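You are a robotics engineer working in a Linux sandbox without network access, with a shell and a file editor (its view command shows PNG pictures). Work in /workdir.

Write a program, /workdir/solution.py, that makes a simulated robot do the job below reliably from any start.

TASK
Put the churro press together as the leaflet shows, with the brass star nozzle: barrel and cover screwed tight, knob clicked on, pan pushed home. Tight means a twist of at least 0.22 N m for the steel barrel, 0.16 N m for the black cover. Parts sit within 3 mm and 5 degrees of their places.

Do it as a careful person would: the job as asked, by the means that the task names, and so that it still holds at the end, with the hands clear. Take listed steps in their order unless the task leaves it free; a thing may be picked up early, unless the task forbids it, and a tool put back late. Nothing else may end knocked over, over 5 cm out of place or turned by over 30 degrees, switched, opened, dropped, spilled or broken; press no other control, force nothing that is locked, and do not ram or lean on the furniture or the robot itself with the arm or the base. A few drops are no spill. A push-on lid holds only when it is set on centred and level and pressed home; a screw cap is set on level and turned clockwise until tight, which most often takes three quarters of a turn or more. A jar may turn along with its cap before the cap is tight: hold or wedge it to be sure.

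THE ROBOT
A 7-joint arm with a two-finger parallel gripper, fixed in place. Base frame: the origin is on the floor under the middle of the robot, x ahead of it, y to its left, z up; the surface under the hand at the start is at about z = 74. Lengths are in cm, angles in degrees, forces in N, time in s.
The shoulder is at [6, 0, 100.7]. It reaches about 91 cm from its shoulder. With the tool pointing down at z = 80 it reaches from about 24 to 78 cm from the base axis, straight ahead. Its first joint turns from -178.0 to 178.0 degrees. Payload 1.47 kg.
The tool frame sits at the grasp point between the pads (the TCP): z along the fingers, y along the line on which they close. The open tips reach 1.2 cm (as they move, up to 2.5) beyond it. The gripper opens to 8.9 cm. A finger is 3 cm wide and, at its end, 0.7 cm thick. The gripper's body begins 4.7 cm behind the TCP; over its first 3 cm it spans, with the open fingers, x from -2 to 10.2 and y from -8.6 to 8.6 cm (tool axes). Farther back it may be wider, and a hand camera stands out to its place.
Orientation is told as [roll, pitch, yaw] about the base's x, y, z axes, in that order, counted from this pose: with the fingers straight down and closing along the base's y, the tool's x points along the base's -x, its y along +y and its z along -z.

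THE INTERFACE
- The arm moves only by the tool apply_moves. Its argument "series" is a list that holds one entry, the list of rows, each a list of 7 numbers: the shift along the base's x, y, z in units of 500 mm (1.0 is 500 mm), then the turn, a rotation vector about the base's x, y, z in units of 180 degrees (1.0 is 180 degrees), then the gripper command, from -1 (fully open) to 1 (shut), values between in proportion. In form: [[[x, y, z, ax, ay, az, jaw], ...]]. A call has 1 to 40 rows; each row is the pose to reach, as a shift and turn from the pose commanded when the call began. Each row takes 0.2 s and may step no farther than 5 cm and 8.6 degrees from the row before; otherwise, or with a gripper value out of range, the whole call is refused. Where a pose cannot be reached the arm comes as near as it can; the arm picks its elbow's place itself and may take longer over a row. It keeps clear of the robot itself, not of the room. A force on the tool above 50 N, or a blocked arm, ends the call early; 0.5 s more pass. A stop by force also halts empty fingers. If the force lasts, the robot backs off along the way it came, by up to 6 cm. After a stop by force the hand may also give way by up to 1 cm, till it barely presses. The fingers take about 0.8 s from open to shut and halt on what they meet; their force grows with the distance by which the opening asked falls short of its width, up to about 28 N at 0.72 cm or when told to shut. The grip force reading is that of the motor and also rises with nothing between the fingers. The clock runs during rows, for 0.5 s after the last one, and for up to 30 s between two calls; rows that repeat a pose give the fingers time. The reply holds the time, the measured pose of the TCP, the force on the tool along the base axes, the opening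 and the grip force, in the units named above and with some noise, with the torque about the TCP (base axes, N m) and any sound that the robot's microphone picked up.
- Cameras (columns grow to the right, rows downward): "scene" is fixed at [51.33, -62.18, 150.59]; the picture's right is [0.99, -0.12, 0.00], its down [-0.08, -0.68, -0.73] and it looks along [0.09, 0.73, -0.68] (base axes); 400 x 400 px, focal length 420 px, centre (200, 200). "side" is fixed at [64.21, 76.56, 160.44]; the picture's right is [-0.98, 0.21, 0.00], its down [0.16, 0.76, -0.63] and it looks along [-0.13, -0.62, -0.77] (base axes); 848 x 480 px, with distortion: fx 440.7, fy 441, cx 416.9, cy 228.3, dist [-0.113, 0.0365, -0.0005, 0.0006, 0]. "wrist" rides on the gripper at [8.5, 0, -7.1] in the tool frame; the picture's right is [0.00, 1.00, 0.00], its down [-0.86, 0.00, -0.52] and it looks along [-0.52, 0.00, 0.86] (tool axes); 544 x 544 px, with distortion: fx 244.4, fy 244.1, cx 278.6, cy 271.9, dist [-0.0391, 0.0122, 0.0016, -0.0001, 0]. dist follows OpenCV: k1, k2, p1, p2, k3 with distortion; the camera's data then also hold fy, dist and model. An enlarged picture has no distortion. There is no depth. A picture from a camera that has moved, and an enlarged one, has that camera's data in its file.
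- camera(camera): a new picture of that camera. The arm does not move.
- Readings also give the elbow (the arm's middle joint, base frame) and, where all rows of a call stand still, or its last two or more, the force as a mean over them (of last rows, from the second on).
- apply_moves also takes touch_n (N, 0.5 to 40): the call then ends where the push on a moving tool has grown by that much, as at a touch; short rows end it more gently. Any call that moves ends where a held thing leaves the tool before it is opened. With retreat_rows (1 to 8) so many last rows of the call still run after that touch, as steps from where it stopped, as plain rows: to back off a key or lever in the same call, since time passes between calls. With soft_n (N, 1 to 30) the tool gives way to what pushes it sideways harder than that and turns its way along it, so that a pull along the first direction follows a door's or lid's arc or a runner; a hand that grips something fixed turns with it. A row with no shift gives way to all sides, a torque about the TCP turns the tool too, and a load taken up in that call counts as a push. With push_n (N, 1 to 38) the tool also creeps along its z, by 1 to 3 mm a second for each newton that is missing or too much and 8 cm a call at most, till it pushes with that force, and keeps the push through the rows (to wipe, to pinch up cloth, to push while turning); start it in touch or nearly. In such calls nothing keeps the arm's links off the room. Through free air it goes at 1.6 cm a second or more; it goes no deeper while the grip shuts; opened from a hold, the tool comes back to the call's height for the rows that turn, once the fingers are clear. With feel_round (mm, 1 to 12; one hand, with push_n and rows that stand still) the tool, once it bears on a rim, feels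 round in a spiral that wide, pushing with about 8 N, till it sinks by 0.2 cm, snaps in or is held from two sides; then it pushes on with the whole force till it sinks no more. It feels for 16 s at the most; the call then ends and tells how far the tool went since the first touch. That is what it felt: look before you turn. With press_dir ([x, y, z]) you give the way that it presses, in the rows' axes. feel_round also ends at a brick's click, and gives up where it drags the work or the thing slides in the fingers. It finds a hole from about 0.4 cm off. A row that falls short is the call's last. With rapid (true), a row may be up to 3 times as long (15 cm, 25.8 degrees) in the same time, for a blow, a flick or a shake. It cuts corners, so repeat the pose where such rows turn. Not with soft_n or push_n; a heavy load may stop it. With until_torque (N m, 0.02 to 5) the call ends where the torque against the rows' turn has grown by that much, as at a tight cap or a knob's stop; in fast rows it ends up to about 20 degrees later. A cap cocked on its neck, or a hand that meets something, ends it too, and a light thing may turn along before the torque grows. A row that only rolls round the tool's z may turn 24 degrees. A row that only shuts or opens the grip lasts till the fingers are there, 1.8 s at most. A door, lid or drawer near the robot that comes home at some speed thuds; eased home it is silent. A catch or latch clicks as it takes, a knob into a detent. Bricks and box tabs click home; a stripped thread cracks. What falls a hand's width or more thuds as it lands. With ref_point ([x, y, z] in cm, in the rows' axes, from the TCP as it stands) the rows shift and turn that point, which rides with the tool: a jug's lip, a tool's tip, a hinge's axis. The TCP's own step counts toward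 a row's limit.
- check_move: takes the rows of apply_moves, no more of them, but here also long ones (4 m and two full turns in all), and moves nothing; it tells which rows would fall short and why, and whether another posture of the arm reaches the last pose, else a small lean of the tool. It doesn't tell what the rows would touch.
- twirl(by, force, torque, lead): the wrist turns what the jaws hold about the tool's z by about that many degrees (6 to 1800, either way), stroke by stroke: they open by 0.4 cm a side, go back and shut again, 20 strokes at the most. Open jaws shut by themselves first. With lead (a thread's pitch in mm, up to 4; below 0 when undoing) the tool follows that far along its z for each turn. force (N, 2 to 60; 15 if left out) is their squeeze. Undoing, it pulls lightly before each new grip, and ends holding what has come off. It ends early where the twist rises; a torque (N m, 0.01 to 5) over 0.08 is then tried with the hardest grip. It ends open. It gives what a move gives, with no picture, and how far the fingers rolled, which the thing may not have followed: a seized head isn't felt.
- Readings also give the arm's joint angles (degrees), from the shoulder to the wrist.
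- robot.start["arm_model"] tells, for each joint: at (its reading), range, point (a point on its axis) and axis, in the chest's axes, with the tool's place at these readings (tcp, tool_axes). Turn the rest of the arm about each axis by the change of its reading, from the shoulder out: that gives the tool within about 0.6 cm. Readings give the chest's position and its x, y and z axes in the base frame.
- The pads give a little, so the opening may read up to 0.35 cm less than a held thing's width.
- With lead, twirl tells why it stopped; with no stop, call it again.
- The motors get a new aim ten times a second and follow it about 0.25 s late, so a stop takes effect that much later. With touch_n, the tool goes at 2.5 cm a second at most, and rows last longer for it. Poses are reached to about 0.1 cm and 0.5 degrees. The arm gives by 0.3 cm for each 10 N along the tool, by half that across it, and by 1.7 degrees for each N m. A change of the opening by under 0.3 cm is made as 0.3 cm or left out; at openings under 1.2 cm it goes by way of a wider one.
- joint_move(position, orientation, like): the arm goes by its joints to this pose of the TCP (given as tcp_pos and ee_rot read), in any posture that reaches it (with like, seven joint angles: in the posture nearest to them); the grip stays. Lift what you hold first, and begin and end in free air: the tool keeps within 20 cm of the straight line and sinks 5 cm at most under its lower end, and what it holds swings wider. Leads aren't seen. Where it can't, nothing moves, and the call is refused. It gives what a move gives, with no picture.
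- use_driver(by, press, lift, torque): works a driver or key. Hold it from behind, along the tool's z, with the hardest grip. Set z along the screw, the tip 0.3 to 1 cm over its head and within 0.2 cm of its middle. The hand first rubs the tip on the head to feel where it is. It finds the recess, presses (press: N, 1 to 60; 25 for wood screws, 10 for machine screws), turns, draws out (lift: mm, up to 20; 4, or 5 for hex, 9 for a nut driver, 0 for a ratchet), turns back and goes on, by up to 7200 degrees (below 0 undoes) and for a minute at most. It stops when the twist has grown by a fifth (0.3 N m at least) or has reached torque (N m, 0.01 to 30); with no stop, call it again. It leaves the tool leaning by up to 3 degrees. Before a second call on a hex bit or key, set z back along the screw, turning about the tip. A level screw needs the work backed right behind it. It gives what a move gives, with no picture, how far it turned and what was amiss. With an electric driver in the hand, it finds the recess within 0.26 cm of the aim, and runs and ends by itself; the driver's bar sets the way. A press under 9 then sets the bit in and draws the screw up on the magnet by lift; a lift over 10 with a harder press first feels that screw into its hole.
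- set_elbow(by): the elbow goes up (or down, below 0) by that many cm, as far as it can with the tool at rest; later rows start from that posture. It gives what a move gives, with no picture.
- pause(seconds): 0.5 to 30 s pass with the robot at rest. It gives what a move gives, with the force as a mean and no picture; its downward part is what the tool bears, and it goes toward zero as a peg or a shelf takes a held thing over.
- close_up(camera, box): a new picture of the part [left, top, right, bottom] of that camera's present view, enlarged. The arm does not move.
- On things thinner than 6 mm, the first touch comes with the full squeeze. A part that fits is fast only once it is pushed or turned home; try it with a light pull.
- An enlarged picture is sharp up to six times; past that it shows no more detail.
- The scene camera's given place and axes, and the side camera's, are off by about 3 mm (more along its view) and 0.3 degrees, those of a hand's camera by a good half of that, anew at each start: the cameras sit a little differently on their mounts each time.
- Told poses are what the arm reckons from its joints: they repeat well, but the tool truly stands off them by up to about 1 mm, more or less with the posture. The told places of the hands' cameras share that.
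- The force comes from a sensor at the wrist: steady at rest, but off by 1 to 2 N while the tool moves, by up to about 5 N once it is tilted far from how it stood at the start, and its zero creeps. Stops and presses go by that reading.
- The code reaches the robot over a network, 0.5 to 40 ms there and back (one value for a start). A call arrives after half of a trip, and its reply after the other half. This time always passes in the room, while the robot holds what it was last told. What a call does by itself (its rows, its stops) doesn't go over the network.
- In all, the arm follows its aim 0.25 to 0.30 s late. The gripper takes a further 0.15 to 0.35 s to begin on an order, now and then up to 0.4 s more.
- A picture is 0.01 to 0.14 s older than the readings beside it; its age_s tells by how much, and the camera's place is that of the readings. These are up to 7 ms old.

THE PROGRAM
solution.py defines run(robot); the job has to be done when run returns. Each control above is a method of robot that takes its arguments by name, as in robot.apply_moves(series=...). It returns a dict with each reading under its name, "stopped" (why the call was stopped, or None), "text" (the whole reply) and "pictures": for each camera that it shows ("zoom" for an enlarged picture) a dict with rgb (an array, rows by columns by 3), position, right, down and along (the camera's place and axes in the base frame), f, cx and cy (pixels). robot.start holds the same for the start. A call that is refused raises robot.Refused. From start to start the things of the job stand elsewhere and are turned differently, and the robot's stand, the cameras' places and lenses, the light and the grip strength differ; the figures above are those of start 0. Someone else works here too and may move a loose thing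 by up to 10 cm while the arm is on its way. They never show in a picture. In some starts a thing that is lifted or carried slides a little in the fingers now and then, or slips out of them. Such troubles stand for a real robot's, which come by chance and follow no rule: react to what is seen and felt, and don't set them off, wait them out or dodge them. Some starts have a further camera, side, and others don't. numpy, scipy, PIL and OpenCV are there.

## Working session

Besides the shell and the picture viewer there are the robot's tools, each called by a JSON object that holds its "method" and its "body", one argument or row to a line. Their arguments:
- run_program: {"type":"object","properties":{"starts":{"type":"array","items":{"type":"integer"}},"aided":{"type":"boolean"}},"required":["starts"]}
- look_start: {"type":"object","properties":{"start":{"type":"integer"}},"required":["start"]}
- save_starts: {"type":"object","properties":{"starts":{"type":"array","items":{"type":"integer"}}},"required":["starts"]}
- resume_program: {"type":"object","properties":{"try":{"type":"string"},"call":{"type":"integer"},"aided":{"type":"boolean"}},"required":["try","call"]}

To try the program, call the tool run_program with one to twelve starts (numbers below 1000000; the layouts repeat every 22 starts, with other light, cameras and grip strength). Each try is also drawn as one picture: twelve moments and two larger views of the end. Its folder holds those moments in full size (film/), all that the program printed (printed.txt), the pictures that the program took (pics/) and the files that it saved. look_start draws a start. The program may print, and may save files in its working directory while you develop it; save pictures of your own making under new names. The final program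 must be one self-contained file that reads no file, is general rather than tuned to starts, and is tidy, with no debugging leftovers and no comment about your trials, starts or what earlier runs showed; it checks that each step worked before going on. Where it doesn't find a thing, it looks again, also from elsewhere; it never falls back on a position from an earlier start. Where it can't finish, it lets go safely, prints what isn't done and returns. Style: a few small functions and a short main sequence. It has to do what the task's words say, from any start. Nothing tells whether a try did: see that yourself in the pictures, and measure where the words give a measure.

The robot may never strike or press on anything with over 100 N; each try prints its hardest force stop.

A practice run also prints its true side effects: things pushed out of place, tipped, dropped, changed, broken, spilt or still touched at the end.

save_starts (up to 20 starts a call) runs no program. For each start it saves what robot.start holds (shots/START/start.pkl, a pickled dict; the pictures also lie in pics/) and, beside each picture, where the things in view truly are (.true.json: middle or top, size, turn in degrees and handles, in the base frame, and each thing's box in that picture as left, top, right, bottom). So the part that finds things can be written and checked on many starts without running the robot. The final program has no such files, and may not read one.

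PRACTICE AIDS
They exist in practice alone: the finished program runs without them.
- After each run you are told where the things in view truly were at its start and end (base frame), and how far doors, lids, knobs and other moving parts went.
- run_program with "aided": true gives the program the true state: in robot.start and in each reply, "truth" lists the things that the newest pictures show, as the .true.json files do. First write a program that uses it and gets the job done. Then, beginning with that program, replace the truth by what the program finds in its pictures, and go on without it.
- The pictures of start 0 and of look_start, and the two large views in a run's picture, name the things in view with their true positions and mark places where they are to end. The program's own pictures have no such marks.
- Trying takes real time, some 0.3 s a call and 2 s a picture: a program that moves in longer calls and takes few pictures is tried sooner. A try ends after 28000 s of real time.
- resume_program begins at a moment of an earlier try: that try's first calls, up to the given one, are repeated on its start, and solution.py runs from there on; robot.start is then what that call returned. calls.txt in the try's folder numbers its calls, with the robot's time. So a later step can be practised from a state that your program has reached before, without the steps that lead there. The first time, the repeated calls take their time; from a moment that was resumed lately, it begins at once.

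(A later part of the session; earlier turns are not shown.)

```bash
cd /workdir && ls && wc -l src/*.py && cat build.sh && cat src/a_geometry.py src/b_things.py
```

```text
ba.py
build.sh
cal0.npy
cal0b.npy
core.py
dev.py
e1.py
e2.py
ed.py
fitk.py
fitp.py
kin.py
lg.sh
lib0.py
meas.py
meas2.py
meas3.py
meas4.py
mm.py
mont.py
o1.py
off.py
ortho.py
pics
r1.txt
r2.txt
runs
shots
solution.py
src
src_v34
st.py
start0
t.py
t1.py
t2.py
t3.py
t4.py
t5.py
tc.py
td.py
tf.py
ti.py
tk.py
tm.py
tn2.py
tn3.py
tn4.py
tn5.py
tn6.py
tp.py
tq.py
tr.py
ts.py
tst.pkl
tst.py
tune.py
tv.py
tv2.py
tv3.py
tz.py
v
x1.py
x2.py
x_collect.py
x_drop.py
x_log.py
x_ref.py
x_t.py
x_touch.py
  238 src/a_geometry.py
   75 src/b_things.py
  180 src/c_arm.py
  304 src/d_vision.py
  168 src/e_scene.py
  191 src/f_plan.py
  204 src/g_moves.py
  162 src/h_hands.py
  191 src/i_steps.py
 1713 total
#!/bin/bash
# build.sh [extra files]: joins the modules into solution.py
python3 - "$@" <<'PY'
import sys,glob
parts=[open(f).read().strip('\n') for f in sorted(glob.glob('/workdir/src/*.py'))]
open('/workdir/core.py','w').write('\n\n\n'.join(parts)+'\n')
parts+=[open(f).read().strip('\n') for f in sys.argv[1:]]
open('/workdir/solution.py','w').write('\n\n\n'.join(parts)+'\n')
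PY
"""Assemble the churro press: nozzle, gasket, barrel, plunger, cover, palm disc, knob, pan.

Every thing is found by fitting its shape to the wrist camera's pictures. Lengths are in cm,
angles in degrees, forces in N; a pose is a 4 x 4 matrix in the robot's base frame.
"""
import copy
import itertools
from dataclasses import dataclass
from functools import cache, cached_property

import cv2
import numpy as np
from numpy.lib.stride_tricks import sliding_window_view
from scipy.ndimage import gaussian_filter1d
from scipy.spatial.transform import Rotation

TABLE = 74.0
X, Y, UP = np.eye(3)
STILL = np.zeros(6)


class Setback(Exception):
    """A step did not work out; looking again and repeating it may help."""


# ---------------------------------------------------------------- geometry

def shift(x=0.0, y=0.0, z=0.0):
    pose = np.eye(4)
    pose[:3, 3] = x, y, z
    return pose


def turn(axis, degrees=1.0):
    pose = np.eye(4)
    pose[:3, :3] = cv2.Rodrigues(np.radians(degrees) * np.asarray(axis, float))[0]
    return pose


def inverse(pose):
    return np.linalg.inv(pose)


def carry(pose, points):
    return np.asarray(points, float) @ pose[:3, :3].T + pose[:3, 3]


def unit(vectors):
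    return vectors / (np.linalg.norm(vectors, axis=-1, keepdims=True) + 1e-12)


def turn_between(start, end):
    """Rotation vector, in degrees, that takes one pose's axes to the other's."""
    return Rotation.from_matrix(end[:3, :3] @ start[:3, :3].T).as_rotvec(degrees=True)


def distance(a, b):
    return np.linalg.norm(a[:3, 3] - b[:3, 3])


def tilt(pose):
    return np.degrees(np.arccos(np.clip(pose[2, 2], -1, 1)))


def heading(vector):
    return np.degrees(np.arctan2(vector[1], vector[0]))


def about(point, motion):
    return shift(*point) @ motion @ shift(*-np.asarray(point))


def best(guesses):
    """The one with the highest score of some (score, pose)."""
    return max(guesses, key=lambda guess: guess[0], default=(0.0, None))


def foremost(guesses, count):
    """The poses of the best few of some (score, pose)."""
    return [pose for _, pose in sorted(guesses, key=lambda guess: -guess[0])[:count]]


def box(x, y, z):
    """A block, as (middle, half sizes, radius of rounding), from its three ranges."""
    low, high = np.sort([x, y, z], axis=1).T
    return [*(low + high) / 2, *(high - low) / 2, 0.0]


def drum(radius, low, high, core=(0.0, 0.0)):
    return [0.0, 0.0, (low + high) / 2, *core, (high - low) / 2, radius]


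def skin(blocks, spacing):
    """Points spread over the surface of some blocks."""
    points = []
    for block in np.array(blocks):
        half = block[3:6] + [block[6], block[6], 0]
        axes = [np.linspace(-h, h, 2 + int(2 * h / spacing)) for h in half]
        grid = np.stack(np.meshgrid(*axes), -1).reshape(-1, 3)
        grid = grid[(np.abs(grid) > half - 1e-6).any(1)]
        core = np.clip(grid[:, :2], -block[3:5], block[3:5])
        out = grid[:, :2] - core
        grid[:, :2] = core + unit(out) * np.minimum(np.hypot(*out.T), block[6])[:, None]
        points.append(grid + block[:3])
    return np.vstack(points)


class Solids:
    """Blocks placed in the room, to keep clear of and to tell what they hide."""

    def __init__(self, placed):
        poses = np.array([pose for pose, blocks in placed for _ in blocks])
        self.blocks = np.vstack([blocks for _, blocks in placed])
        self.axes = poses[:, :3, :3]
        self.middles = poses[:, :3, 3] + np.einsum("bij,bj->bi", self.axes, self.blocks[:, :3])

    def distances(self, points, which=slice(None)):
        local = np.abs((points[None] - self.middles[which, None]) @ self.axes[which])
        x, y, z = np.moveaxis(local - self.blocks[which, None, 3:6], -1, 0)
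        side = np.hypot(np.maximum(x, 0), np.maximum(y, 0)) + np.minimum(np.maximum(x, y), 0)
        side -= self.blocks[which, 6:]
        return np.hypot(np.maximum(side, 0), np.maximum(z, 0)) + np.minimum(np.maximum(side, z), 0)

    def distance(self, points):
        return self.distances(points).min(0)

    def room(self, points, enough=4.0):
        """The least distance to any of some points, as far as it is not more than enough."""
        middle = points.mean(0, keepdims=True)
        near = self.distances(middle)[:, 0] < np.linalg.norm(points - middle, axis=1).max() + enough
        return self.distances(points, near).min(initial=enough)

    def hide(self, points, eye):
        length = np.linalg.norm(eye - points, axis=1)
        way = (eye - points) / length[:, None]
        gone = np.full(len(points), 0.3)
        hidden = np.zeros(len(points), bool)
        for _ in range(30):
            live = np.flatnonzero(~hidden & (gone < length - 2.5))
            if not len(live):
                break
            free = self.distance(points[live] + gone[live, None] * way[live])
            hidden[live] = free < -0.02
            gone[live] += np.maximum(free, 0.25)
        return hidden


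class Shape:
    """An outline (radius, height) swept round an upright axis, or round a core rectangle.

    The blocks are a coarser form of it, the leans are the ways in which it can lie on a level surface.
    Where creases are listed, just those corners of the outline are looked for; grooves show only from close by.
    The clarity is the share of its edges that a good picture shows.
    """

    CELL = 0.02

    def __init__(self, outline, blocks, tone, leans=(0,), core=(0.0, 0.0), creases=(), grooves=(), clarity=0.92):
        self.outline, self.core, self.creases = np.array(outline, float), np.array(core), creases
        self.blocks, self.tone, self.leans, self.clarity = blocks, tone, leans, clarity
        self.round, self.two_faced = not any(core), max(leans) == 90
        self.radius, self.height = self.outline.max(0)
        self.middle = np.array([0, 0, self.height / 2])
        self.span = np.hypot(np.linalg.norm(core) + self.radius, self.height / 2)
        self.spacing = min(self.span / 12, 0.4)
        self.skin = skin(blocks, 0.9)
        self.sides = np.roll(self.outline, -1, axis=0) - self.outline
        self.corners = [(*self.ring(*self.outline[i], self.spacing), unit(self.sides[i - 1]), unit(self.sides[i]))
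                        for i in creases or np.flatnonzero(self.outline[:, 0])]
        self.grooves = [self.ring(*groove, self.spacing / 2) for groove in grooves]
        self.faces = np.vstack([self.ring(*corner + step * side, 3 * self.spacing)[0]
                                for corner, side in zip(self.outline, self.sides)
                                for step in self.steps(side, 3 * self.spacing)])
        section = np.zeros((int(self.height / self.CELL) + 6, int(self.radius / self.CELL) + 4), np.uint8)
        cv2.fillPoly(section, [np.int32(self.outline / self.CELL + [0.5, 2.5])], 1)
        self.section = cv2.erode(section, np.ones((3, 3), np.uint8)) > 0

    @staticmethod
    def steps(side, spacing):
        count = 1 + int(np.hypot(*side) / spacing)
        return (np.arange(count)[:, None] + 0.5) / count

    def ring(self, radius, height, spacing):
        """Points and directions along the level ring through a point of the outline."""
        angles = np.linspace(0, 2 * np.pi, 4 * (1 + int(1.57 * radius / spacing)), endpoint=False) + 0.01
        out = np.c_[np.cos(angles), np.sin(angles)]
        flat, along = [radius * out + np.sign(out) * self.core], [out[:, ::-1] * [-1, 1]]
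        for axis, sign in itertools.product((0, 1), (-1, 1)):
            run = np.arange(-self.core[axis], self.core[axis], spacing)
            side = np.c_[run, np.full(len(run), sign * (self.core[1 - axis] + radius))]
            flat.append(side[:, ::1 - 2 * axis])
            along.append(np.tile(np.eye(2)[axis], (len(run), 1)))
        flat, along = np.vstack(flat), np.vstack(along)
        return np.c_[flat, np.full(len(flat), height)], np.c_[along, np.zeros(len(flat))]

    def rims(self, eye):
        """Points and directions round the outline's corners; a blunt corner shows only against what lies behind it."""
        for points, along, before, after in self.corners:
            if before @ after > 0.56 and not self.creases:
                out = along[:, [1, 0, 2]] * [1, -1, 0]
                first, second = (((dz * out - dr * UP) * (eye - points)).sum(1) > 0 for dr, dz in (before, after))
                points, along = points[first != second], along[first != second]
            yield points, along

    def flanks(self, eye):
        """Points and directions along the lines where a round surface turns away from the eye."""
        for (r, z), (dr, dz) in zip(self.outline, self.sides):
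            cosine = (r + dr * (eye[2] - z) / dz) / (np.hypot(*eye[:2]) + 1e-9) if dz > 0 else 2
            if self.round and abs(cosine) < 1:
                steps = self.steps((dr, dz), self.spacing)
                for angle in np.arctan2(eye[1], eye[0]) + np.arccos(cosine) * np.array([-1, 1]):
                    out = np.array([np.cos(angle), np.sin(angle), 0])
                    along = dr * out + dz * UP
                    yield r * out + z * UP + steps * along, np.tile(unit(along), (len(steps), 1))

    def shows(self, points, eye):
        """Which points of the surface the shape itself does not hide from the eye."""
        rays = points[:, None] + np.linspace(0.35, (2 * self.span) ** 0.5, 56)[:, None] ** 2 * unit(eye - points)[:, None]
        radii = np.hypot(*(np.maximum(np.abs(rays[..., i]) - self.core[i], 0) for i in (0, 1)))
        rows = np.clip(np.int32(rays[..., 2] / self.CELL + 2.5), 0, self.section.shape[0] - 1)
        columns = np.minimum(np.int32(radii / self.CELL + 0.5), self.section.shape[1] - 1)
        return ~self.section[rows, columns].any(1)

    def edges(self, eye, close):
        """The edges that an eye, given in the shape's own frame, can see."""
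        points, along = (np.vstack(part) for part in zip(*self.rims(eye), *self.flanks(eye), *(self.grooves if close else ())))
        seen = self.shows(points, eye)
        return points[seen], along[seen]

    def lowest(self, pose):
        radii, heights = self.outline.T
        x, y, z = pose[2, :3]
        return pose[2, 3] + (heights * z - radii * np.hypot(x, y)).min() - self.core @ np.abs([x, y])

    def resting(self, x, y, level, lean=0.0, yaw=0.0):
        """The pose with the middle over (x, y) and the lowest point on the given level."""
        pose = turn(UP, yaw) @ turn(Y, lean) @ shift(*-self.middle)
        return shift(x, y, level - self.lowest(pose)) @ pose
# ---------------------------------------------------------------- the things

# Tones: middle and spread of log(red / green), log(blue / green), log(brightness), all against the table's.
BRASS = (0.4, -1.2, -0.4), (0.3, 0.5, 2.0)
WOOD = (0.4, -0.58, -0.1), (0.13, 0.2, 0.7)
ORANGE = (0.85, -0.56, -0.4), (0.45, 0.32, 1.1)
RED = (1.1, -0.15, -0.5), (0.55, 0.25, 1.0)
BLACK = (0.13, -0.08, -1.3), (0.25, 0.25, 0.7)
GREY = (0.15, -0.12, 0.0), (0.12, 0.13, 1.2)
PAPER = (0.21, -0.2, 0.0), (0.09, 0.1, 0.7)
BARE = (0.0, 0.0, 0.0), (0.12, 0.1, 0.6)

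SHAPES = {
    "nozzle": Shape([(0, 0), (0.85, 0), (1.25, 2.24), (2.145, 2.22), (2.147, 3.18), (1.252, 3.2), (0, 1.2)],
                    [drum(1.1, 0, 2.2), drum(2.15, 2.2, 3.2)], BRASS, (0, 59, 180), clarity=0.85),
    "gasket": Shape([(2.205, 0.01), (2.597, 0.02), (2.595, 0.98), (2.202, 1.0)], [drum(2.6, 0, 1)], ORANGE, (0, 90)),
    "barrel": Shape([(2.7, 0), (2.97, 0.03), (2.95, 2.55), (2.5, 2.56), (2.5, 9.47), (2.15, 9.5), (2.15, 2.2), (2.7, 2.2)],
                    [drum(3.0, 0, 2.6), drum(2.5, 2.6, 9.5)], GREY, (0, 94, 180), clarity=0.8),
    "plunger": Shape([(0, 0), (1.8, 0), (2.1, 0.3), (2.1, 1.6), (0.7, 1.6), (0.7, 10.37), (0.4, 10.45), (0.4, 13.0), (0, 13.1)],
                     [drum(2.1, 0, 1.6), drum(0.7, 1.6, 10.4), drum(0.4, 10.4, 13.1)], GREY, (0, 98.5)),
    "cover": Shape([(2.55, 0), (2.89, 0.06), (2.89, 1.67), (0.76, 1.7), (0.76, 1.1), (2.55, 1.1)],
                   [drum(2.9, 0, 1.7)], BLACK, (0, 90, 180)),
    "disc": Shape([(0.45, 0), (2.7, 0.07), (2.7, 1.36), (0.45, 1.4)], [drum(2.7, 0, 1.4)], WOOD, (0, 90)),
    "knob": Shape([(0, 1.2), (0.42, 1.2), (0.42, 0), (1.093, 0.07), (1.093, 1.65), (0.72, 2.09), (0, 2.2)],
                  [drum(1.1, 0, 2.2)], RED, (0, 90, 180), grooves=[(1.093, 1.18)]),
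    "pan": Shape([(0, 0), (0.61, 0.05), (0.71, 1.75), (0.6, 1.78), (0.37, 0.16), (0, 0.15)],
                 [drum(0.7, 0, 1.8, (4.56, 2.0))], GREY, (0, 180), (4.56, 1.95), clarity=0.72),
    "nozzle block": Shape([(0, 0), (0.1, 0.02), (0.1, 2.58), (0, 2.6)], [drum(0.1, 0, 3.7, (6.9, 2.7))], WOOD, (0,), (6.9, 2.7)),
}

# The stand's frame: on the table under the boss, with x the way in which the pan goes in.
PLATE_TOP, PLATE_MIDDLE, BOSS_TOP = 0.6, -4.1, 7.39
PLATE = Shape([(0, 0), (0.1, 0.02), (0.1, 0.55), (0, PLATE_TOP)], [drum(0.1, 0, PLATE_TOP, (8.9, 6.9))], RED, (0,), (8.9, 6.9))
BOSS = Shape([(1.32, 0), (2.6, 0.05), (2.58, 1.08), (1.32, 1.1)], [drum(2.65, 0, 1.1)], GREY)
BORE = Shape([(1.327, 0), (2.0, 0), (1.327, 0.001)], [drum(1.6, 0, 0.001)], GREY, creases=(2,))
MOUTH = Shape([(2.15, 0), (2.4, 0), (2.15, 0.001)], [drum(2.3, 0, 0.001)], GREY, creases=(2,))
PIN = Shape([(0, 0.5), (0.7, 0.5), (0.7, 0.9), (0.6, 1.0), (0.4, 1.0), (0.4, 3.6), (0.275, 3.7), (0, 3.7)],
            [drum(0.7, 0.5, 1.0), drum(0.4, 1.0, 3.7)], GREY, creases=(2, 3, 5, 6))
STAND = [box((-3.3, 3.3), (-5, 5), (5.4, 6.2)), drum(2.65, 6.2, BOSS_TOP), box((3.2, 3.7), (-2.9, 2.9), (0, 2.2)),
         *[box((-1.8, 1.8), (3.8 * side, 5 * side), (0, 5.4)) for side in (-1, 1)],
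         *[box((-3, 3), (2.83 * side, 3.3 * side), (0, 1.2)) for side in (-1, 1)]]

LEAFLET_WIDTH, LEAFLET_LEAN = 42, 28
LEAFLET = [box((0, 10), (-22, 22), (0, 31))]
FURNITURE = [(shift(z=TABLE), [box((-200, 200), (-200, 200), (-50, 0))])]


@dataclass(frozen=True)
class Part:
    width: float  # between the pads
    grips: tuple  # points by which it may be taken
    mate: tuple  # what it is lined up with: name, shape and height over that thing's foot
    entry: float  # height of its foot over the table where it meets the press
    seat: float  # the same once it is set on
    home: float  # the same once it is pressed or screwed down
    twist: float = 0.0  # N m with which it is screwed down
    leans: range = range(-170, 181, 10)  # of the tool against the part's axis
    rolls: tuple = (0,)  # by which the tool may be askew to it
    halfway: tuple = ()  # leans in which it is let go when it has to be turned over


PARTS = {
    "nozzle": Part(4.3, ((0, 0, 2.8), (0, 0, 2.4)), ("stand", BORE, BOSS_TOP), BOSS_TOP, 5.19, 5.19, halfway=(80,)),
    "gasket": Part(0.97, ((0, 2.1, 0.95), (0, -2.1, 0.95)), ("nozzle", SHAPES["nozzle"], 0), 8.4, 8.05, BOSS_TOP,
                   leans=(0,), rolls=(0, -8, 8, -16, 16)),
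    "barrel": Part(5.0, ((0, 0, 7.3), (0, 0, 6.3)), ("gasket", SHAPES["gasket"], 0), 8.4, 6.9, 6.35, twist=0.3),
    "plunger": Part(1.4, ((0, 0, 9.4), (0, 0, 5.0)), ("barrel", MOUTH, 9.5), 15.85, 8.4, 8.4),
    "cover": Part(5.8, ((0, 0, 1.1), (0, 0, 0.6)), ("barrel", MOUTH, 9.5), 21.5, 15.35, 14.75, twist=0.22),
    "disc": Part(5.4, ((0, 0, 0.85),), ("plunger", PIN, 9.4), 21.5, 18.9, 18.9),
    "knob": Part(2.2, ((0, 0, 0.85),), ("plunger", PIN, 9.4), 21.5, 20.45, 20.35, halfway=(95,)),
    "pan": Part(5.4, tuple((x, 0, z) for z in (1.1, 0.6) for x in (-3.2, 3.2, 0)), (), *[PLATE_TOP] * 3,
                rolls=(0, -8, 8), halfway=(70,)),
}
PAN_HOME, PAN_RUN = -2.0, 7.2
THREAD_PITCH = 0.2
```

```bash
cd /workdir && cat src/c_arm.py src/d_vision.py
```

```text
# ---------------------------------------------------------------- the arm

FULL_GAP = 8.88
PAD = 1.55
FINGERS_DOWN = turn(Y, 180)
CAMERA = np.array([8.5, 0.0, -7.1])
CAMERA_LEAN = 31.3


def tip_reach(gap):
    """How far the finger tips stand beyond the TCP at an opening."""
    return np.sqrt(5.5 ** 2 - (gap / 2 - 0.9) ** 2) - 2.97


def finger_blocks(gap):
    tip, blocks = tip_reach(gap), []
    elbow = np.interp(gap, [0, 5.3, FULL_GAP], [5.3, 7.5, 8.7])
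    for side in (-1, 1):
        blocks += [box((-PAD, PAD), (side * gap / 2, side * (gap / 2 + 0.7)), (tip - 4.1, tip)),
                   box((-0.9, 0.9), (side * (gap / 2 + 0.7), side * (gap / 2 + 1.4)), (tip - 5.5, tip - 0.9)),
                   box((-0.9, 0.9), (side * (gap / 2 + 1.4), side * (gap / 2 + 3.0)), (-7.0, tip - 4.4)),
                   box((-0.8, 0.8), (side * (gap / 2 + 3.0), side * elbow), (-8.5, tip - 5.9))]
    return blocks


PALM = [box((-2.3, 2.3), (-5.2, 5.2), (-8.0, -4.7)), box((-3.7, 3.7), (-5.2, 5.2), (-18.0, -8.0)),
        box((-5.7, -3.2), (-1.8, 1.8), (-12.2, -8.2))]
CAMERA_BODY = [box((8.0, 11.3), (-1.3, 1.3), (-10.4, -6.8)), box((3.7, 8.0), (-0.5, 0.5), (-13.0, -9.0))]
HAND_SKIN = np.vstack([skin(PALM + CAMERA_BODY, 1.1), (0, 0, -4.7)])


@cache
def finger_skin(gap):
    return skin(finger_blocks(gap), 0.8)


def tool_axes(yaw, lean=0.0):
    """Fingers down, the camera out along the yaw, and the finger tips swung that way by the lean."""
    return turn(UP, yaw + 180) @ turn(Y, lean) @ FINGERS_DOWN


class Kinematics:
    """Postures of the arm with the elbow up, and the room that its links take."""

    def __init__(self, start):
        model, chest = start["arm_model"], np.array(start["chest position"])
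        self.zero = np.array(model["at"])
        self.limits = (np.array(model["range"]) + [4, -4]).T
        self.points, self.axes = np.array(model["point"]) + chest, unit(np.array(model["axis"]))
        self.tool = shift(*(model["tcp"] + chest))
        self.tool[:3, :3] = Rotation.from_matrix(np.transpose(model["tool_axes"])).as_matrix()
        self.shoulder, _, _, elbow, _, wrist, flange = self.points
        self.length = np.linalg.norm(elbow - self.shoulder) + np.linalg.norm(wrist - elbow)
        x, y, self.wrist_back = carry(inverse(self.tool), wrist)
        self.wrist_aside = np.hypot(x, y)

    def forward(self, joints):
        rotation, origin, points, axes = np.eye(3), np.zeros(3), [], []
        for angle, point, axis in zip(np.radians(joints - self.zero), self.points, self.axes):
            points.append(rotation @ point + origin)
            axes.append(rotation @ axis)
            rotation = rotation @ cv2.Rodrigues(angle * axis)[0]
            origin = points[-1] - rotation @ point
        moved = shift(*origin)
        moved[:3, :3] = rotation
        return moved @ self.tool, np.array(points), np.array(axes)

    def slack(self, pose):
        """How much reach is left at a pose of the tool, or at each of many."""
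        x, y, z = np.einsum("...ij,...i->j...", pose[..., :3, :3], self.shoulder - pose[..., :3, 3])
        return self.length - np.hypot(np.hypot(x, y) - self.wrist_aside, z - self.wrist_back)

    def solve(self, pose, joints=None):
        if self.slack(pose) < 0.25:
            return None
        if joints is None:
            bearing = heading(carry(pose, self.wrist_back * UP) - self.shoulder)
            camera_side = heading(np.cross(pose[:3, 1], -UP))
            joints = np.array([bearing, 30, 0, 95, 0, 55, (bearing - camera_side + 180) % 360 - 180])
        for _ in range(30):
            at, points, axes = self.forward(joints)
            error = np.r_[pose[:3, 3] - at[:3, 3], 20 * np.radians(turn_between(at, pose))]
            if np.linalg.norm(error) < 0.03:
                return joints
            jacobian = np.vstack([np.cross(axes, at[:3, 3] - points).T, 20 * axes.T]) * [1, 1, 0.3, 1, 1, 1, 1]
            step = jacobian.T @ np.linalg.solve(jacobian @ jacobian.T + 0.3 * np.eye(6), error)
            step = np.degrees(step) * [1, 1, 0.3, 1, 1, 1, 1]
            joints = np.clip(joints + step / max(1, np.abs(step).max() / 25), *self.limits)
        return None

    def links(self, joints):
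        """The tool's pose, and balls that cover the wrist and the forearm."""
        pose, points, axes = self.forward(joints)
        wrist, ahead, aside = points[5], axes[4], axes[5]
        offsets = [(0, 0), (0, -4), (-6, -5), (-12, -3), (-18, 0), (-25, 0)]
        balls = [wrist + a * ahead + b * aside for a, b in offsets]
        return pose, np.vstack([balls, points[3], carry(pose, [[0, 0, -20], [0, 0, -25]])])


class Arm:
    """The robot's controls, in terms of poses."""

    def __init__(self, robot):
        self.robot, self.reading = robot, robot.start
        self.kinematics = Kinematics(robot.start)
        self.jaw, self.clicked = -1.0, False
        picture = robot.start["pictures"]["wrist"]
        self.lens = View.of(picture, np.eye(4))
        self.picture_size = len(picture["rgb"])
        self.first_pose, self.distortion = self.pose, picture["dist"][:2]

    @property
    def pose(self):
        pose = shift(*self.reading["tcp_pos"])
        pose[:3, :3] = Rotation.from_euler("xyz", self.reading["ee_rot"], degrees=True).as_matrix()
        return pose @ FINGERS_DOWN

    @property
    def gap(self):
        return self.reading["finger_gap"]

    @property
    def joints(self):
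        return np.array(self.reading["joint angles"])

    def wrist_pixels(self, points):
        """Where points fall in the wrist camera's plain, distorted picture."""
        flat = self.lens.project(carry(self.first_pose @ inverse(self.pose), points)) - self.lens.centre
        square = np.minimum(np.square(flat / self.lens.focal).sum(1, keepdims=True), 2)
        return self.lens.centre + flat * (1 + self.distortion[0] * square + self.distortion[1] * square ** 2)

    def ask(self, control, **arguments):
        try:
            return getattr(self.robot, control)(**arguments)
        except self.robot.Refused as refusal:
            raise Setback(f"{control} was refused: {refusal}") from None

    def call(self, control, **arguments):
        self.reading = self.ask(control, **arguments)
        self.clicked |= any(sound in self.reading["text"] for sound in ("snap", "click"))
        return self.reading

    def rows(self, steps, **options):
        """Run rows of (shift, turn); tells whether the call ran to its end."""
        rows = [[*(np.array(s[:3]) / 50).tolist(), *(np.array(s[3:]) / 180).tolist(), self.jaw] for s in steps]
        return not self.call("apply_moves", series=[rows], **options)["stopped"]

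    def slide(self, goal, pace=2.0, **options):
        """Go straight to a pose, by so many cm a row; tells whether nothing stopped the arm."""
        way = np.r_[goal[:3, 3] - self.pose[:3, 3], turn_between(self.pose, goal)]
        count = int(min(38, 1 + max(np.linalg.norm(way[:3]) / pace, np.linalg.norm(way[3:]) / 6)))
        return self.rows([way * min(1, i / count) for i in range(1, count + 2)], **options)

    def swing(self, joints, least=1):
        """Go to a posture by the joints, through free air, in stages short enough to be foreseen."""
        stages = least + int((np.abs(joints - self.joints) / [70, 30, 40, 30, 40, 40, 120]).max())
        for stage in np.linspace(self.joints, joints, stages + 1)[1:]:
            pose = self.kinematics.forward(stage)[0] @ inverse(FINGERS_DOWN)
            angles = Rotation.from_matrix(pose[:3, :3]).as_euler("xyz", degrees=True)
            try:
                self.call("joint_move", position=pose[:3, 3].tolist(), orientation=angles.tolist(), like=stage.tolist())
            except Setback:
                if least > 1:
                    raise
                self.swing(stage, 3)
            if self.reading["stopped"]:
                raise Setback(f"the arm was stopped on its way: {self.reading['stopped']}")

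    def follow(self, postures):
        """Go through some postures, and let the arm come to rest."""
        for joints in postures:
            self.swing(joints)
        self.call("pause", seconds=1.0)

    def grip(self, gap):
        self.jaw = float(np.clip(1 - 2 * gap / FULL_GAP, -1, 1))
        self.rows([STILL] * 3)

    def push_down(self, force, rows, **options):
        self.rows([STILL] * rows, push_n=force, press_dir=[0, 0, -1], **options)
# ---------------------------------------------------------------- pictures

# How far a pose may be off: shifts and turns.
LEVEL = (0.5, 0.5, 0.001, 0.01, 0.01, 10)
ASKEW = (0.5, 0.5, 0.2, 3, 3, 10)
FREE = (0.5, 0.5, 0.5, 0.01, 0.01, 0.01)
IN_HAND = (0.3, 0.1, 0.3, 2, 4, 1)
ANYHOW = (1, 1, 1, 15, 15, 15)
NEARLY = (0.2, 0.2, 0.2, 3, 3, 3)


class View:
    """A picture without distortion, with the camera's true place and the solids that may hide a thing in it."""

    def __init__(self, image, camera, focal, centre, white, screens=None):
        self.image, self.camera, self.focal, self.centre, self.white = image, camera, focal, centre, white
        self.eye, self.size, self.tones = camera[:3, 3], np.array(image.shape[1::-1]), {}
        self.screens = screens

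    @classmethod
    def of(cls, picture, mount_error, white=None):
        image, focal = picture["rgb"].astype(np.float32), picture["f"]
        centre = np.array([picture["cx"], picture["cy"]]) - 0.5
        if picture.get("dist") is not None:
            lens = np.array([[focal, 0, centre[0]], [0, picture["fy"], centre[1]], [0, 0, 1]])
            plain = np.array([[focal, 0, centre[0]], [0, focal, centre[1]], [0, 0, 1]])
            image = cv2.undistort(image, lens, np.array(picture["dist"]), None, plain)
        camera = shift(*picture["position"])
        camera[:3, :3] = Rotation.from_matrix(np.c_[picture["right"], picture["down"], picture["along"]]).as_matrix()
        return cls(image, camera @ mount_error, focal, centre, white)

    def project(self, points):
        local = (points - self.eye) @ self.camera[:3, :3]
        return self.centre + self.focal * local[..., :2] / np.maximum(local[..., 2:], 0.1)

    def on_level(self, pixels, level):
        flat = (np.asarray(pixels) - self.centre) / self.focal
        rays = flat @ self.camera[:3, :2].T + self.camera[:3, 2]
        return self.eye + rays * (level - self.eye[2]) / np.minimum(rays[..., 2:], -0.01)

    def scale_at(self, point):
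        """Pixels to the cm."""
        return self.focal / max((point - self.eye) @ self.camera[:3, 2], 1.0)

    def sees(self, points):
        pixels = self.project(points)
        inside = ((pixels > 2) & (pixels < self.size - 3)).all(-1)
        return inside & ~self.screens.hide(points, self.eye) if self.screens else inside

    def behind(self, placed):
        view = copy.copy(self)
        view.screens = Solids(placed) if placed else None
        return view

    def reduced(self, point, scale):
        """The picture at no more than about so many pixels to the cm at a point; its grain keeps the sharpest edges."""
        factor = scale / self.scale_at(point)
        if factor > 0.8:
            return self
        weighted = self.grain * np.abs(self.grain) ** 3
        image, grain = (cv2.resize(layers, None, fx=factor, fy=factor, interpolation=cv2.INTER_AREA)
                        for layers in (self.image, np.dstack([weighted.real, weighted.imag, np.abs(self.grain) ** 3])))
        view = View(image, self.camera, self.focal * factor, (self.centre + 0.5) * factor - 0.5, self.white, self.screens)
        view.grain = (grain[..., 0] + 1j * grain[..., 1]) / (grain[..., 2] + 1e-9)
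        return view

    @cached_property
    def colours(self):
        red, green, blue = np.moveaxis(np.log(cv2.GaussianBlur(self.image, (0, 0), 0.7) + 4), -1, 0)
        return np.stack([red - green, blue - green, (red + green + blue) / 3], -1)

    def likeness(self, tone):
        if tone not in self.tones:
            self.tones[tone] = np.exp(-0.5 * np.square(np.square((self.colours - self.white - tone[0]) / tone[1])).sum(-1))
        return self.tones[tone]

    def covered(self, placed):
        """Mask of the pixels that some placed blocks fill."""
        mask = np.zeros(self.size[::-1], np.uint8)
        for pose, blocks in placed:
            for block in blocks:
                points = carry(pose, skin([block], 0.4 * max(block[3:])))
                points = points[(points - self.eye) @ self.camera[:3, 2] > 1]
                if len(points) > 2:
                    cv2.fillConvexPoly(mask, cv2.convexHull(np.int32(self.project(points))), 1)
        return cv2.dilate(mask, np.ones((5, 5), np.uint8)) > 0

    @cached_property
    def grain(self):
        """Edges as complex numbers: the angle is twice that of the gradient, the size nears 1 where it is clear."""
        logs = np.log(cv2.GaussianBlur(self.image, (0, 0), 0.7) + 15)
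        slopes = (cv2.Sobel(logs, -1, 1, 0) + 1j * cv2.Sobel(logs, -1, 0, 1)) / 8
        return (slopes ** 2).mean(-1) / ((np.abs(slopes) ** 2).mean(-1) + 0.03 ** 2)

    def outline(self, shape, pose):
        """A shape's edge points in view, their pixels, the normals there, and the share that is in view."""
        points, along = shape.edges(carry(inverse(pose), self.eye), self.scale_at(pose[:3, 3]) > 36)
        seen = self.sees(carry(pose, points))
        pixels, onward = (self.project(carry(pose, (points + step * along)[seen])) for step in (0, 0.01))
        return points[seen], pixels, unit(onward - pixels)[:, ::-1] * [1, -1], seen.sum() / max(len(seen), 1)

    def nearest_edges(self, pixels, normals, reach):
        """How far along its normal the best edge lies from each pixel, and how clear it is."""
        steps = np.arange(-reach - 2, reach + 2.1, 0.5)
        lines = pixels[:, None] + steps[:, None] * normals[:, None]
        sideways = normals[:, None, ::-1] * [1, -1]
        profiles = np.mean([cv2.remap(self.image, np.float32(lines + s * sideways), None, cv2.INTER_LINEAR,
                                      borderMode=cv2.BORDER_REPLICATE) for s in (-2, -1, 0, 1, 2)], 0)
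        slopes = np.linalg.norm(gaussian_filter1d(profiles, 2, axis=1, order=1), axis=2)
        before, here, after = slopes[:, 3:-5], slopes[:, 4:-4], slopes[:, 5:-3]
        merit = np.sqrt(here) * np.exp(-(steps[4:-4] / reach) ** 2) * (here > before) * (here >= after)
        peak = np.arange(len(pixels)), merit.argmax(1)
        between = (after - before)[peak] / (np.abs(2 * here - before - after)[peak] + 1e-6)
        contrast = (merit[peak] > 0) * here[peak] / (0.006 * (profiles.mean((1, 2)) + 40))
        return steps[4:-4][peak[1]] + 0.25 * np.clip(between, -1, 1), contrast ** 2 / (1 + contrast ** 2)


def sum_over(field, pixels, weights, reach):
    """Weighted mean of a field at some pixels, for every shift of them within the reach."""
    windows = sliding_window_view(np.pad(field, reach), (2 * reach + 1,) * 2)
    columns, rows = np.int32(pixels + 0.5).T
    return np.real(np.tensordot(weights, windows[rows, columns], 1)) / len(pixels)


def score_map(view, shape, pose, reach):
    """How well edges and colour agree with a pose, for every shift of its picture by up to so many pixels."""
    _, pixels, normals, share = view.outline(shape, pose)
    faces = carry(pose, shape.faces[shape.shows(shape.faces, carry(inverse(pose), view.eye))])
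    faces = view.project(faces[view.sees(faces)])
    if share < 0.3 or len(faces) < 3 or len(pixels) < 10:
        return np.zeros((2 * reach + 1,) * 2)
    edges = sum_over(view.grain, pixels, (normals @ [1, -1j]) ** 2, reach)
    return edges * (0.3 + 0.7 * sum_over(view.likeness(shape.tone), faces, np.ones(len(faces)), reach)) * min(1, share + 0.3)


def match(view, shape, pose, reach):
    """Shift a pose, by up to the reach, to where edges and colour agree best; gives (score, pose).

    The shift is level, unless the camera looks almost level itself.
    """
    middle = carry(pose, shape.middle)
    reach = int(reach * view.scale_at(middle))
    scores = score_map(view, shape, pose, reach)
    peak = (np.array(np.unravel_index(scores.argmax(), scores.shape))[::-1] - reach) * scores.any()
    if unit(view.eye - middle)[2] < 0.4:
        return scores.max(), shift(*view.camera[:3, :2] @ peak / view.scale_at(middle)) @ pose
    return scores.max(), shift(*view.on_level(view.project(middle) + peak, middle[2]) - middle) @ pose


def match_in_space(views, shape, pose, reach):
    """Shift a pose any way, by up to the reach, to where several views agree best; gives (score, pose)."""
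    middle, scores = carry(pose, shape.middle), 0.0
    steps = np.linspace(-reach, reach, 3 + 2 * int(reach * views[0].scale_at(middle)))
    shifts = np.stack(np.meshgrid(steps, steps, steps), -1).reshape(-1, 3)
    for view in views:
        columns, rows = np.int32(np.round(view.project(middle + shifts) - view.project(middle))).T
        pixels = np.abs([columns, rows]).max()
        scores += score_map(view, shape, pose, pixels)[rows + pixels, columns + pixels] / len(views)
    scores *= shape.lowest(pose) + shifts[:, 2] > TABLE - 0.3 - 0.1 * shape.span
    return scores.max(), shift(*shifts[scores.argmax()]) @ pose


def refine(views, shape, pose, doubt, reach=0.25, axes=np.eye(3)):
    """Fit a pose to the edges in some views; doubt bounds its shift and turn along the axes. Gives (agreement, pose)."""
    middle, first = carry(pose, shape.middle), pose
    scale, change = views[0].scale_at(middle), np.zeros(6)

    def changed(by):
        return shift(*axes @ by[:3]) @ about(middle, turn(axes @ by[3:])) @ first

    def misses(by):
        moved = changed(by)
        found = np.vstack([view.project(carry(moved, points)) for view, (points, *_) in outlines])
        return ((found - pixels) * normals).sum(1) - offsets

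    for width in np.geomspace(max(reach * scale, 3), 2.5, 5):
        outlines = [(view, outline) for view in views if len((outline := view.outline(shape, pose))[0]) >= 15]
        if not outlines:
            return 0.0, pose
        pixels, normals = (np.vstack([outline[i] for _, outline in outlines]) for i in (1, 2))
        offsets, clear = np.hstack([view.nearest_edges(*outline[1:3], round(width)) for view, outline in outlines])
        slopes = np.array([misses(change + step) - misses(change) for step in 0.01 * np.eye(6)]).T / 0.01
        for narrowing in (0.6, 0.4, 0.3, 0.3):
            miss = misses(change)
            weights = clear / (1 + (miss / (narrowing * width)) ** 2) ** 2 * 30 / len(miss) / (0.3 * width) ** 2
            normal = slopes.T * weights @ slopes + np.diag(1 / np.square(doubt))
            change = change - np.linalg.solve(normal, slopes.T @ (weights * miss) + change / np.square(doubt))
        pose = changed(change)
    return np.mean(clear * (np.abs(misses(change)) < max(1.2, 0.03 * scale))) / shape.clarity, pose


def likely_spots(view, shape, allowed, count):
    """Places where a shape's colour and edges gather."""
    size = 0.6 * shape.span * view.scale_at(view.on_level(view.centre, TABLE))
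    tone = view.likeness(shape.tone) * allowed
    evidence = cv2.GaussianBlur(np.float32(tone), (0, 0), size / 2)
    evidence *= cv2.GaussianBlur(np.float32(np.abs(view.grain) * tone), (0, 0), size / 2)
    floor = max(0.002, 0.05 * evidence.max())
    for _ in range(count):
        _, peak, _, spot = cv2.minMaxLoc(evidence)
        if peak < floor:
            return
        cv2.circle(evidence, spot, int(2 * size), 0, -1)
        yield view.on_level(spot, TABLE + min(shape.height / 2, 2.5))


def ways_to_lie(shape):
    for lean in shape.leans:
        period = 360 if lean % 180 else 1 if shape.round else 180
        for yaw in range(0, period, 15 if shape.span > 4 else 30):
            yield lean, yaw


def detect(view, shape, spot, level_at):
    """The best way in which a thing can lie flat near a spot; gives (score, pose)."""
    found, plain = [], view.behind(None)
    guesses = [match(plain, shape, shape.resting(*spot[:2], level_at(spot), *way), 1 + 0.6 * shape.span)
               for way in ways_to_lie(shape)]
    for pose in foremost(guesses, 4):
        middle = carry(pose, shape.middle)
        settled = view.on_level(view.project(middle), middle[2] + level_at(middle) - shape.lowest(pose))
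        pose = match(view, shape, shift(*settled - middle) @ pose, 1.0)[1]
        pose = refine([view], shape, pose, LEVEL, 0.6)[1]
        found.append((match(view, shape, pose, 0.15)[0] * (1 if tilt(pose) < 5 else 0.9), pose))
    return best(found)


def all_ways(shape):
    """Turns of a shape about its middle, spread evenly over all that differ."""
    step = 15 if shape.round else 18
    for lean, spin in itertools.product(range(0, 91 if shape.two_faced else 181, step), range(0, 1 if shape.round else 180, step)):
        for yaw in np.linspace(0, 360, 1 + int(360 / step * np.sin(np.radians(lean))), endpoint=False):
            yield turn(UP, yaw) @ turn(Y, lean) @ turn(UP, spin) @ shift(*-shape.middle)


def unlike(shape, poses, count):
    """The first so many of some poses that are turned clearly apart."""
    kept = []
    for pose in poses:
        if all(pose[:, 2] @ other[:, 2] < 0.93 or not shape.round and abs(pose[:, 0] @ other[:, 0]) < 0.93 for other in kept):
            kept.append(pose)
            if len(kept) == count:
                break
    return kept


def weigh(views, coarse, shape, pose):
    """Fit a pose to each view by itself; gives the weight of the evidence, the score and the mean pose."""
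    fits = [refine([view], shape, pose, NEARLY, 0.15) for view in views]
    scores = shape.clarity * np.array([agreement * match(view, shape, fit, 0.1)[0] for view, (agreement, fit) in zip(coarse, fits)])
    counts = np.array([len(view.outline(shape, pose)[0]) for view in views]) + 1
    weights = np.square(scores) + 1e-9
    moves = [np.r_[carry(fit - pose, shape.middle), turn_between(pose, fit)] for _, fit in fits]
    move = np.average(moves, 0, weights)
    pose = shift(*move[:3]) @ about(carry(pose, shape.middle), turn(move[3:])) @ pose
    scores *= np.exp(-min(shape.lowest(pose) - TABLE + 0.3, 0) ** 2 / 0.5)
    return scores @ counts ** 0.4, np.average(scores, weights=counts), pose


def recognise(views, shape, spot):
    """How a thing lies near a spot, any way up and at any height, from views from several sides; gives (score, pose)."""
    rough = [view.reduced(spot, 16 / shape.span).behind(None) for view in views]
    coarse = [view.reduced(spot, 30 / shape.span ** 0.5) for view in views]
    guesses, found = [match_in_space(rough, shape, shift(*spot) @ way, 2 + 0.3 * shape.span) for way in all_ways(shape)], []
    for pose in unlike(shape, foremost(guesses, None), 20):
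        pose = refine(views, shape, pose, ANYHOW, 0.12 * shape.span)[1]
        pose = match_in_space(coarse, shape, pose, 0.2 * shape.span)[1]
        found.append(weigh(views, coarse, shape, refine(coarse, shape, pose, ANYHOW, 0.06 * shape.span)[1]))
    nearby = [best(found)[2] @ about(shape.middle, turn((x, y, 0), 2.5)) for x in range(-2, 3) for y in range(-2, 3)]
    for pose in foremost([match_in_space(coarse, shape, pose, 0.7) for pose in nearby], 4):
        found.append(weigh(views, coarse, shape, pose))
    return best(found)[1:]


def table_colour(view):
    """The colour of the table in an overview: that of its bluer pixels."""
    colours = view.colours[:view.size[1] // 2].reshape(-1, 3)
    blueness = colours[:, 1] - colours[:, 0]
    return np.median(colours[blueness > np.percentile(blueness, 95) - 0.15], axis=0)


def table_corners(view):
    """The pixels at the corners of the stretch of table that an overview shows."""
    bare = cv2.morphologyEx(np.uint8(view.likeness(BARE) > 0.5), cv2.MORPH_OPEN, np.ones((7, 7), np.uint8))
    patches = cv2.findContours(bare, cv2.RETR_EXTERNAL, cv2.CHAIN_APPROX_SIMPLE)[0]
    return cv2.convexHull(max(patches, key=cv2.contourArea))[:, 0] if patches else np.int32([view.centre])


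def table_mask(view):
    return cv2.fillConvexPoly(np.zeros(view.size[::-1], np.uint8), table_corners(view), 1) > 0


def leaflet_foot(view):
    """The long straight border between table and paper; gives (score, pose of its middle)."""
    ahead, across = np.meshgrid(np.arange(65, 110, 0.25), np.arange(-60, 60, 0.5), indexing="ij")
    grid, found = np.stack([ahead, across, np.full_like(ahead, TABLE)], -1), []
    for yaw in range(-30, 31):
        turned = about((85, 0, 0), turn(UP, yaw))
        pixels = np.float32(view.project(carry(turned, grid)))
        bare, paper = (cv2.blur(cv2.remap(np.float32(view.likeness(tone)), pixels, None, cv2.INTER_LINEAR), (1, 4))
                       for tone in (BARE, PAPER))
        border = cv2.blur(np.roll(bare, 2, axis=0) * np.roll(paper, -2, axis=0), (2 * LEAFLET_WIDTH, 1))
        found.append((border.max(), turned @ shift(*grid[np.unravel_index(border.argmax(), border.shape)])))
    return best(found)
```

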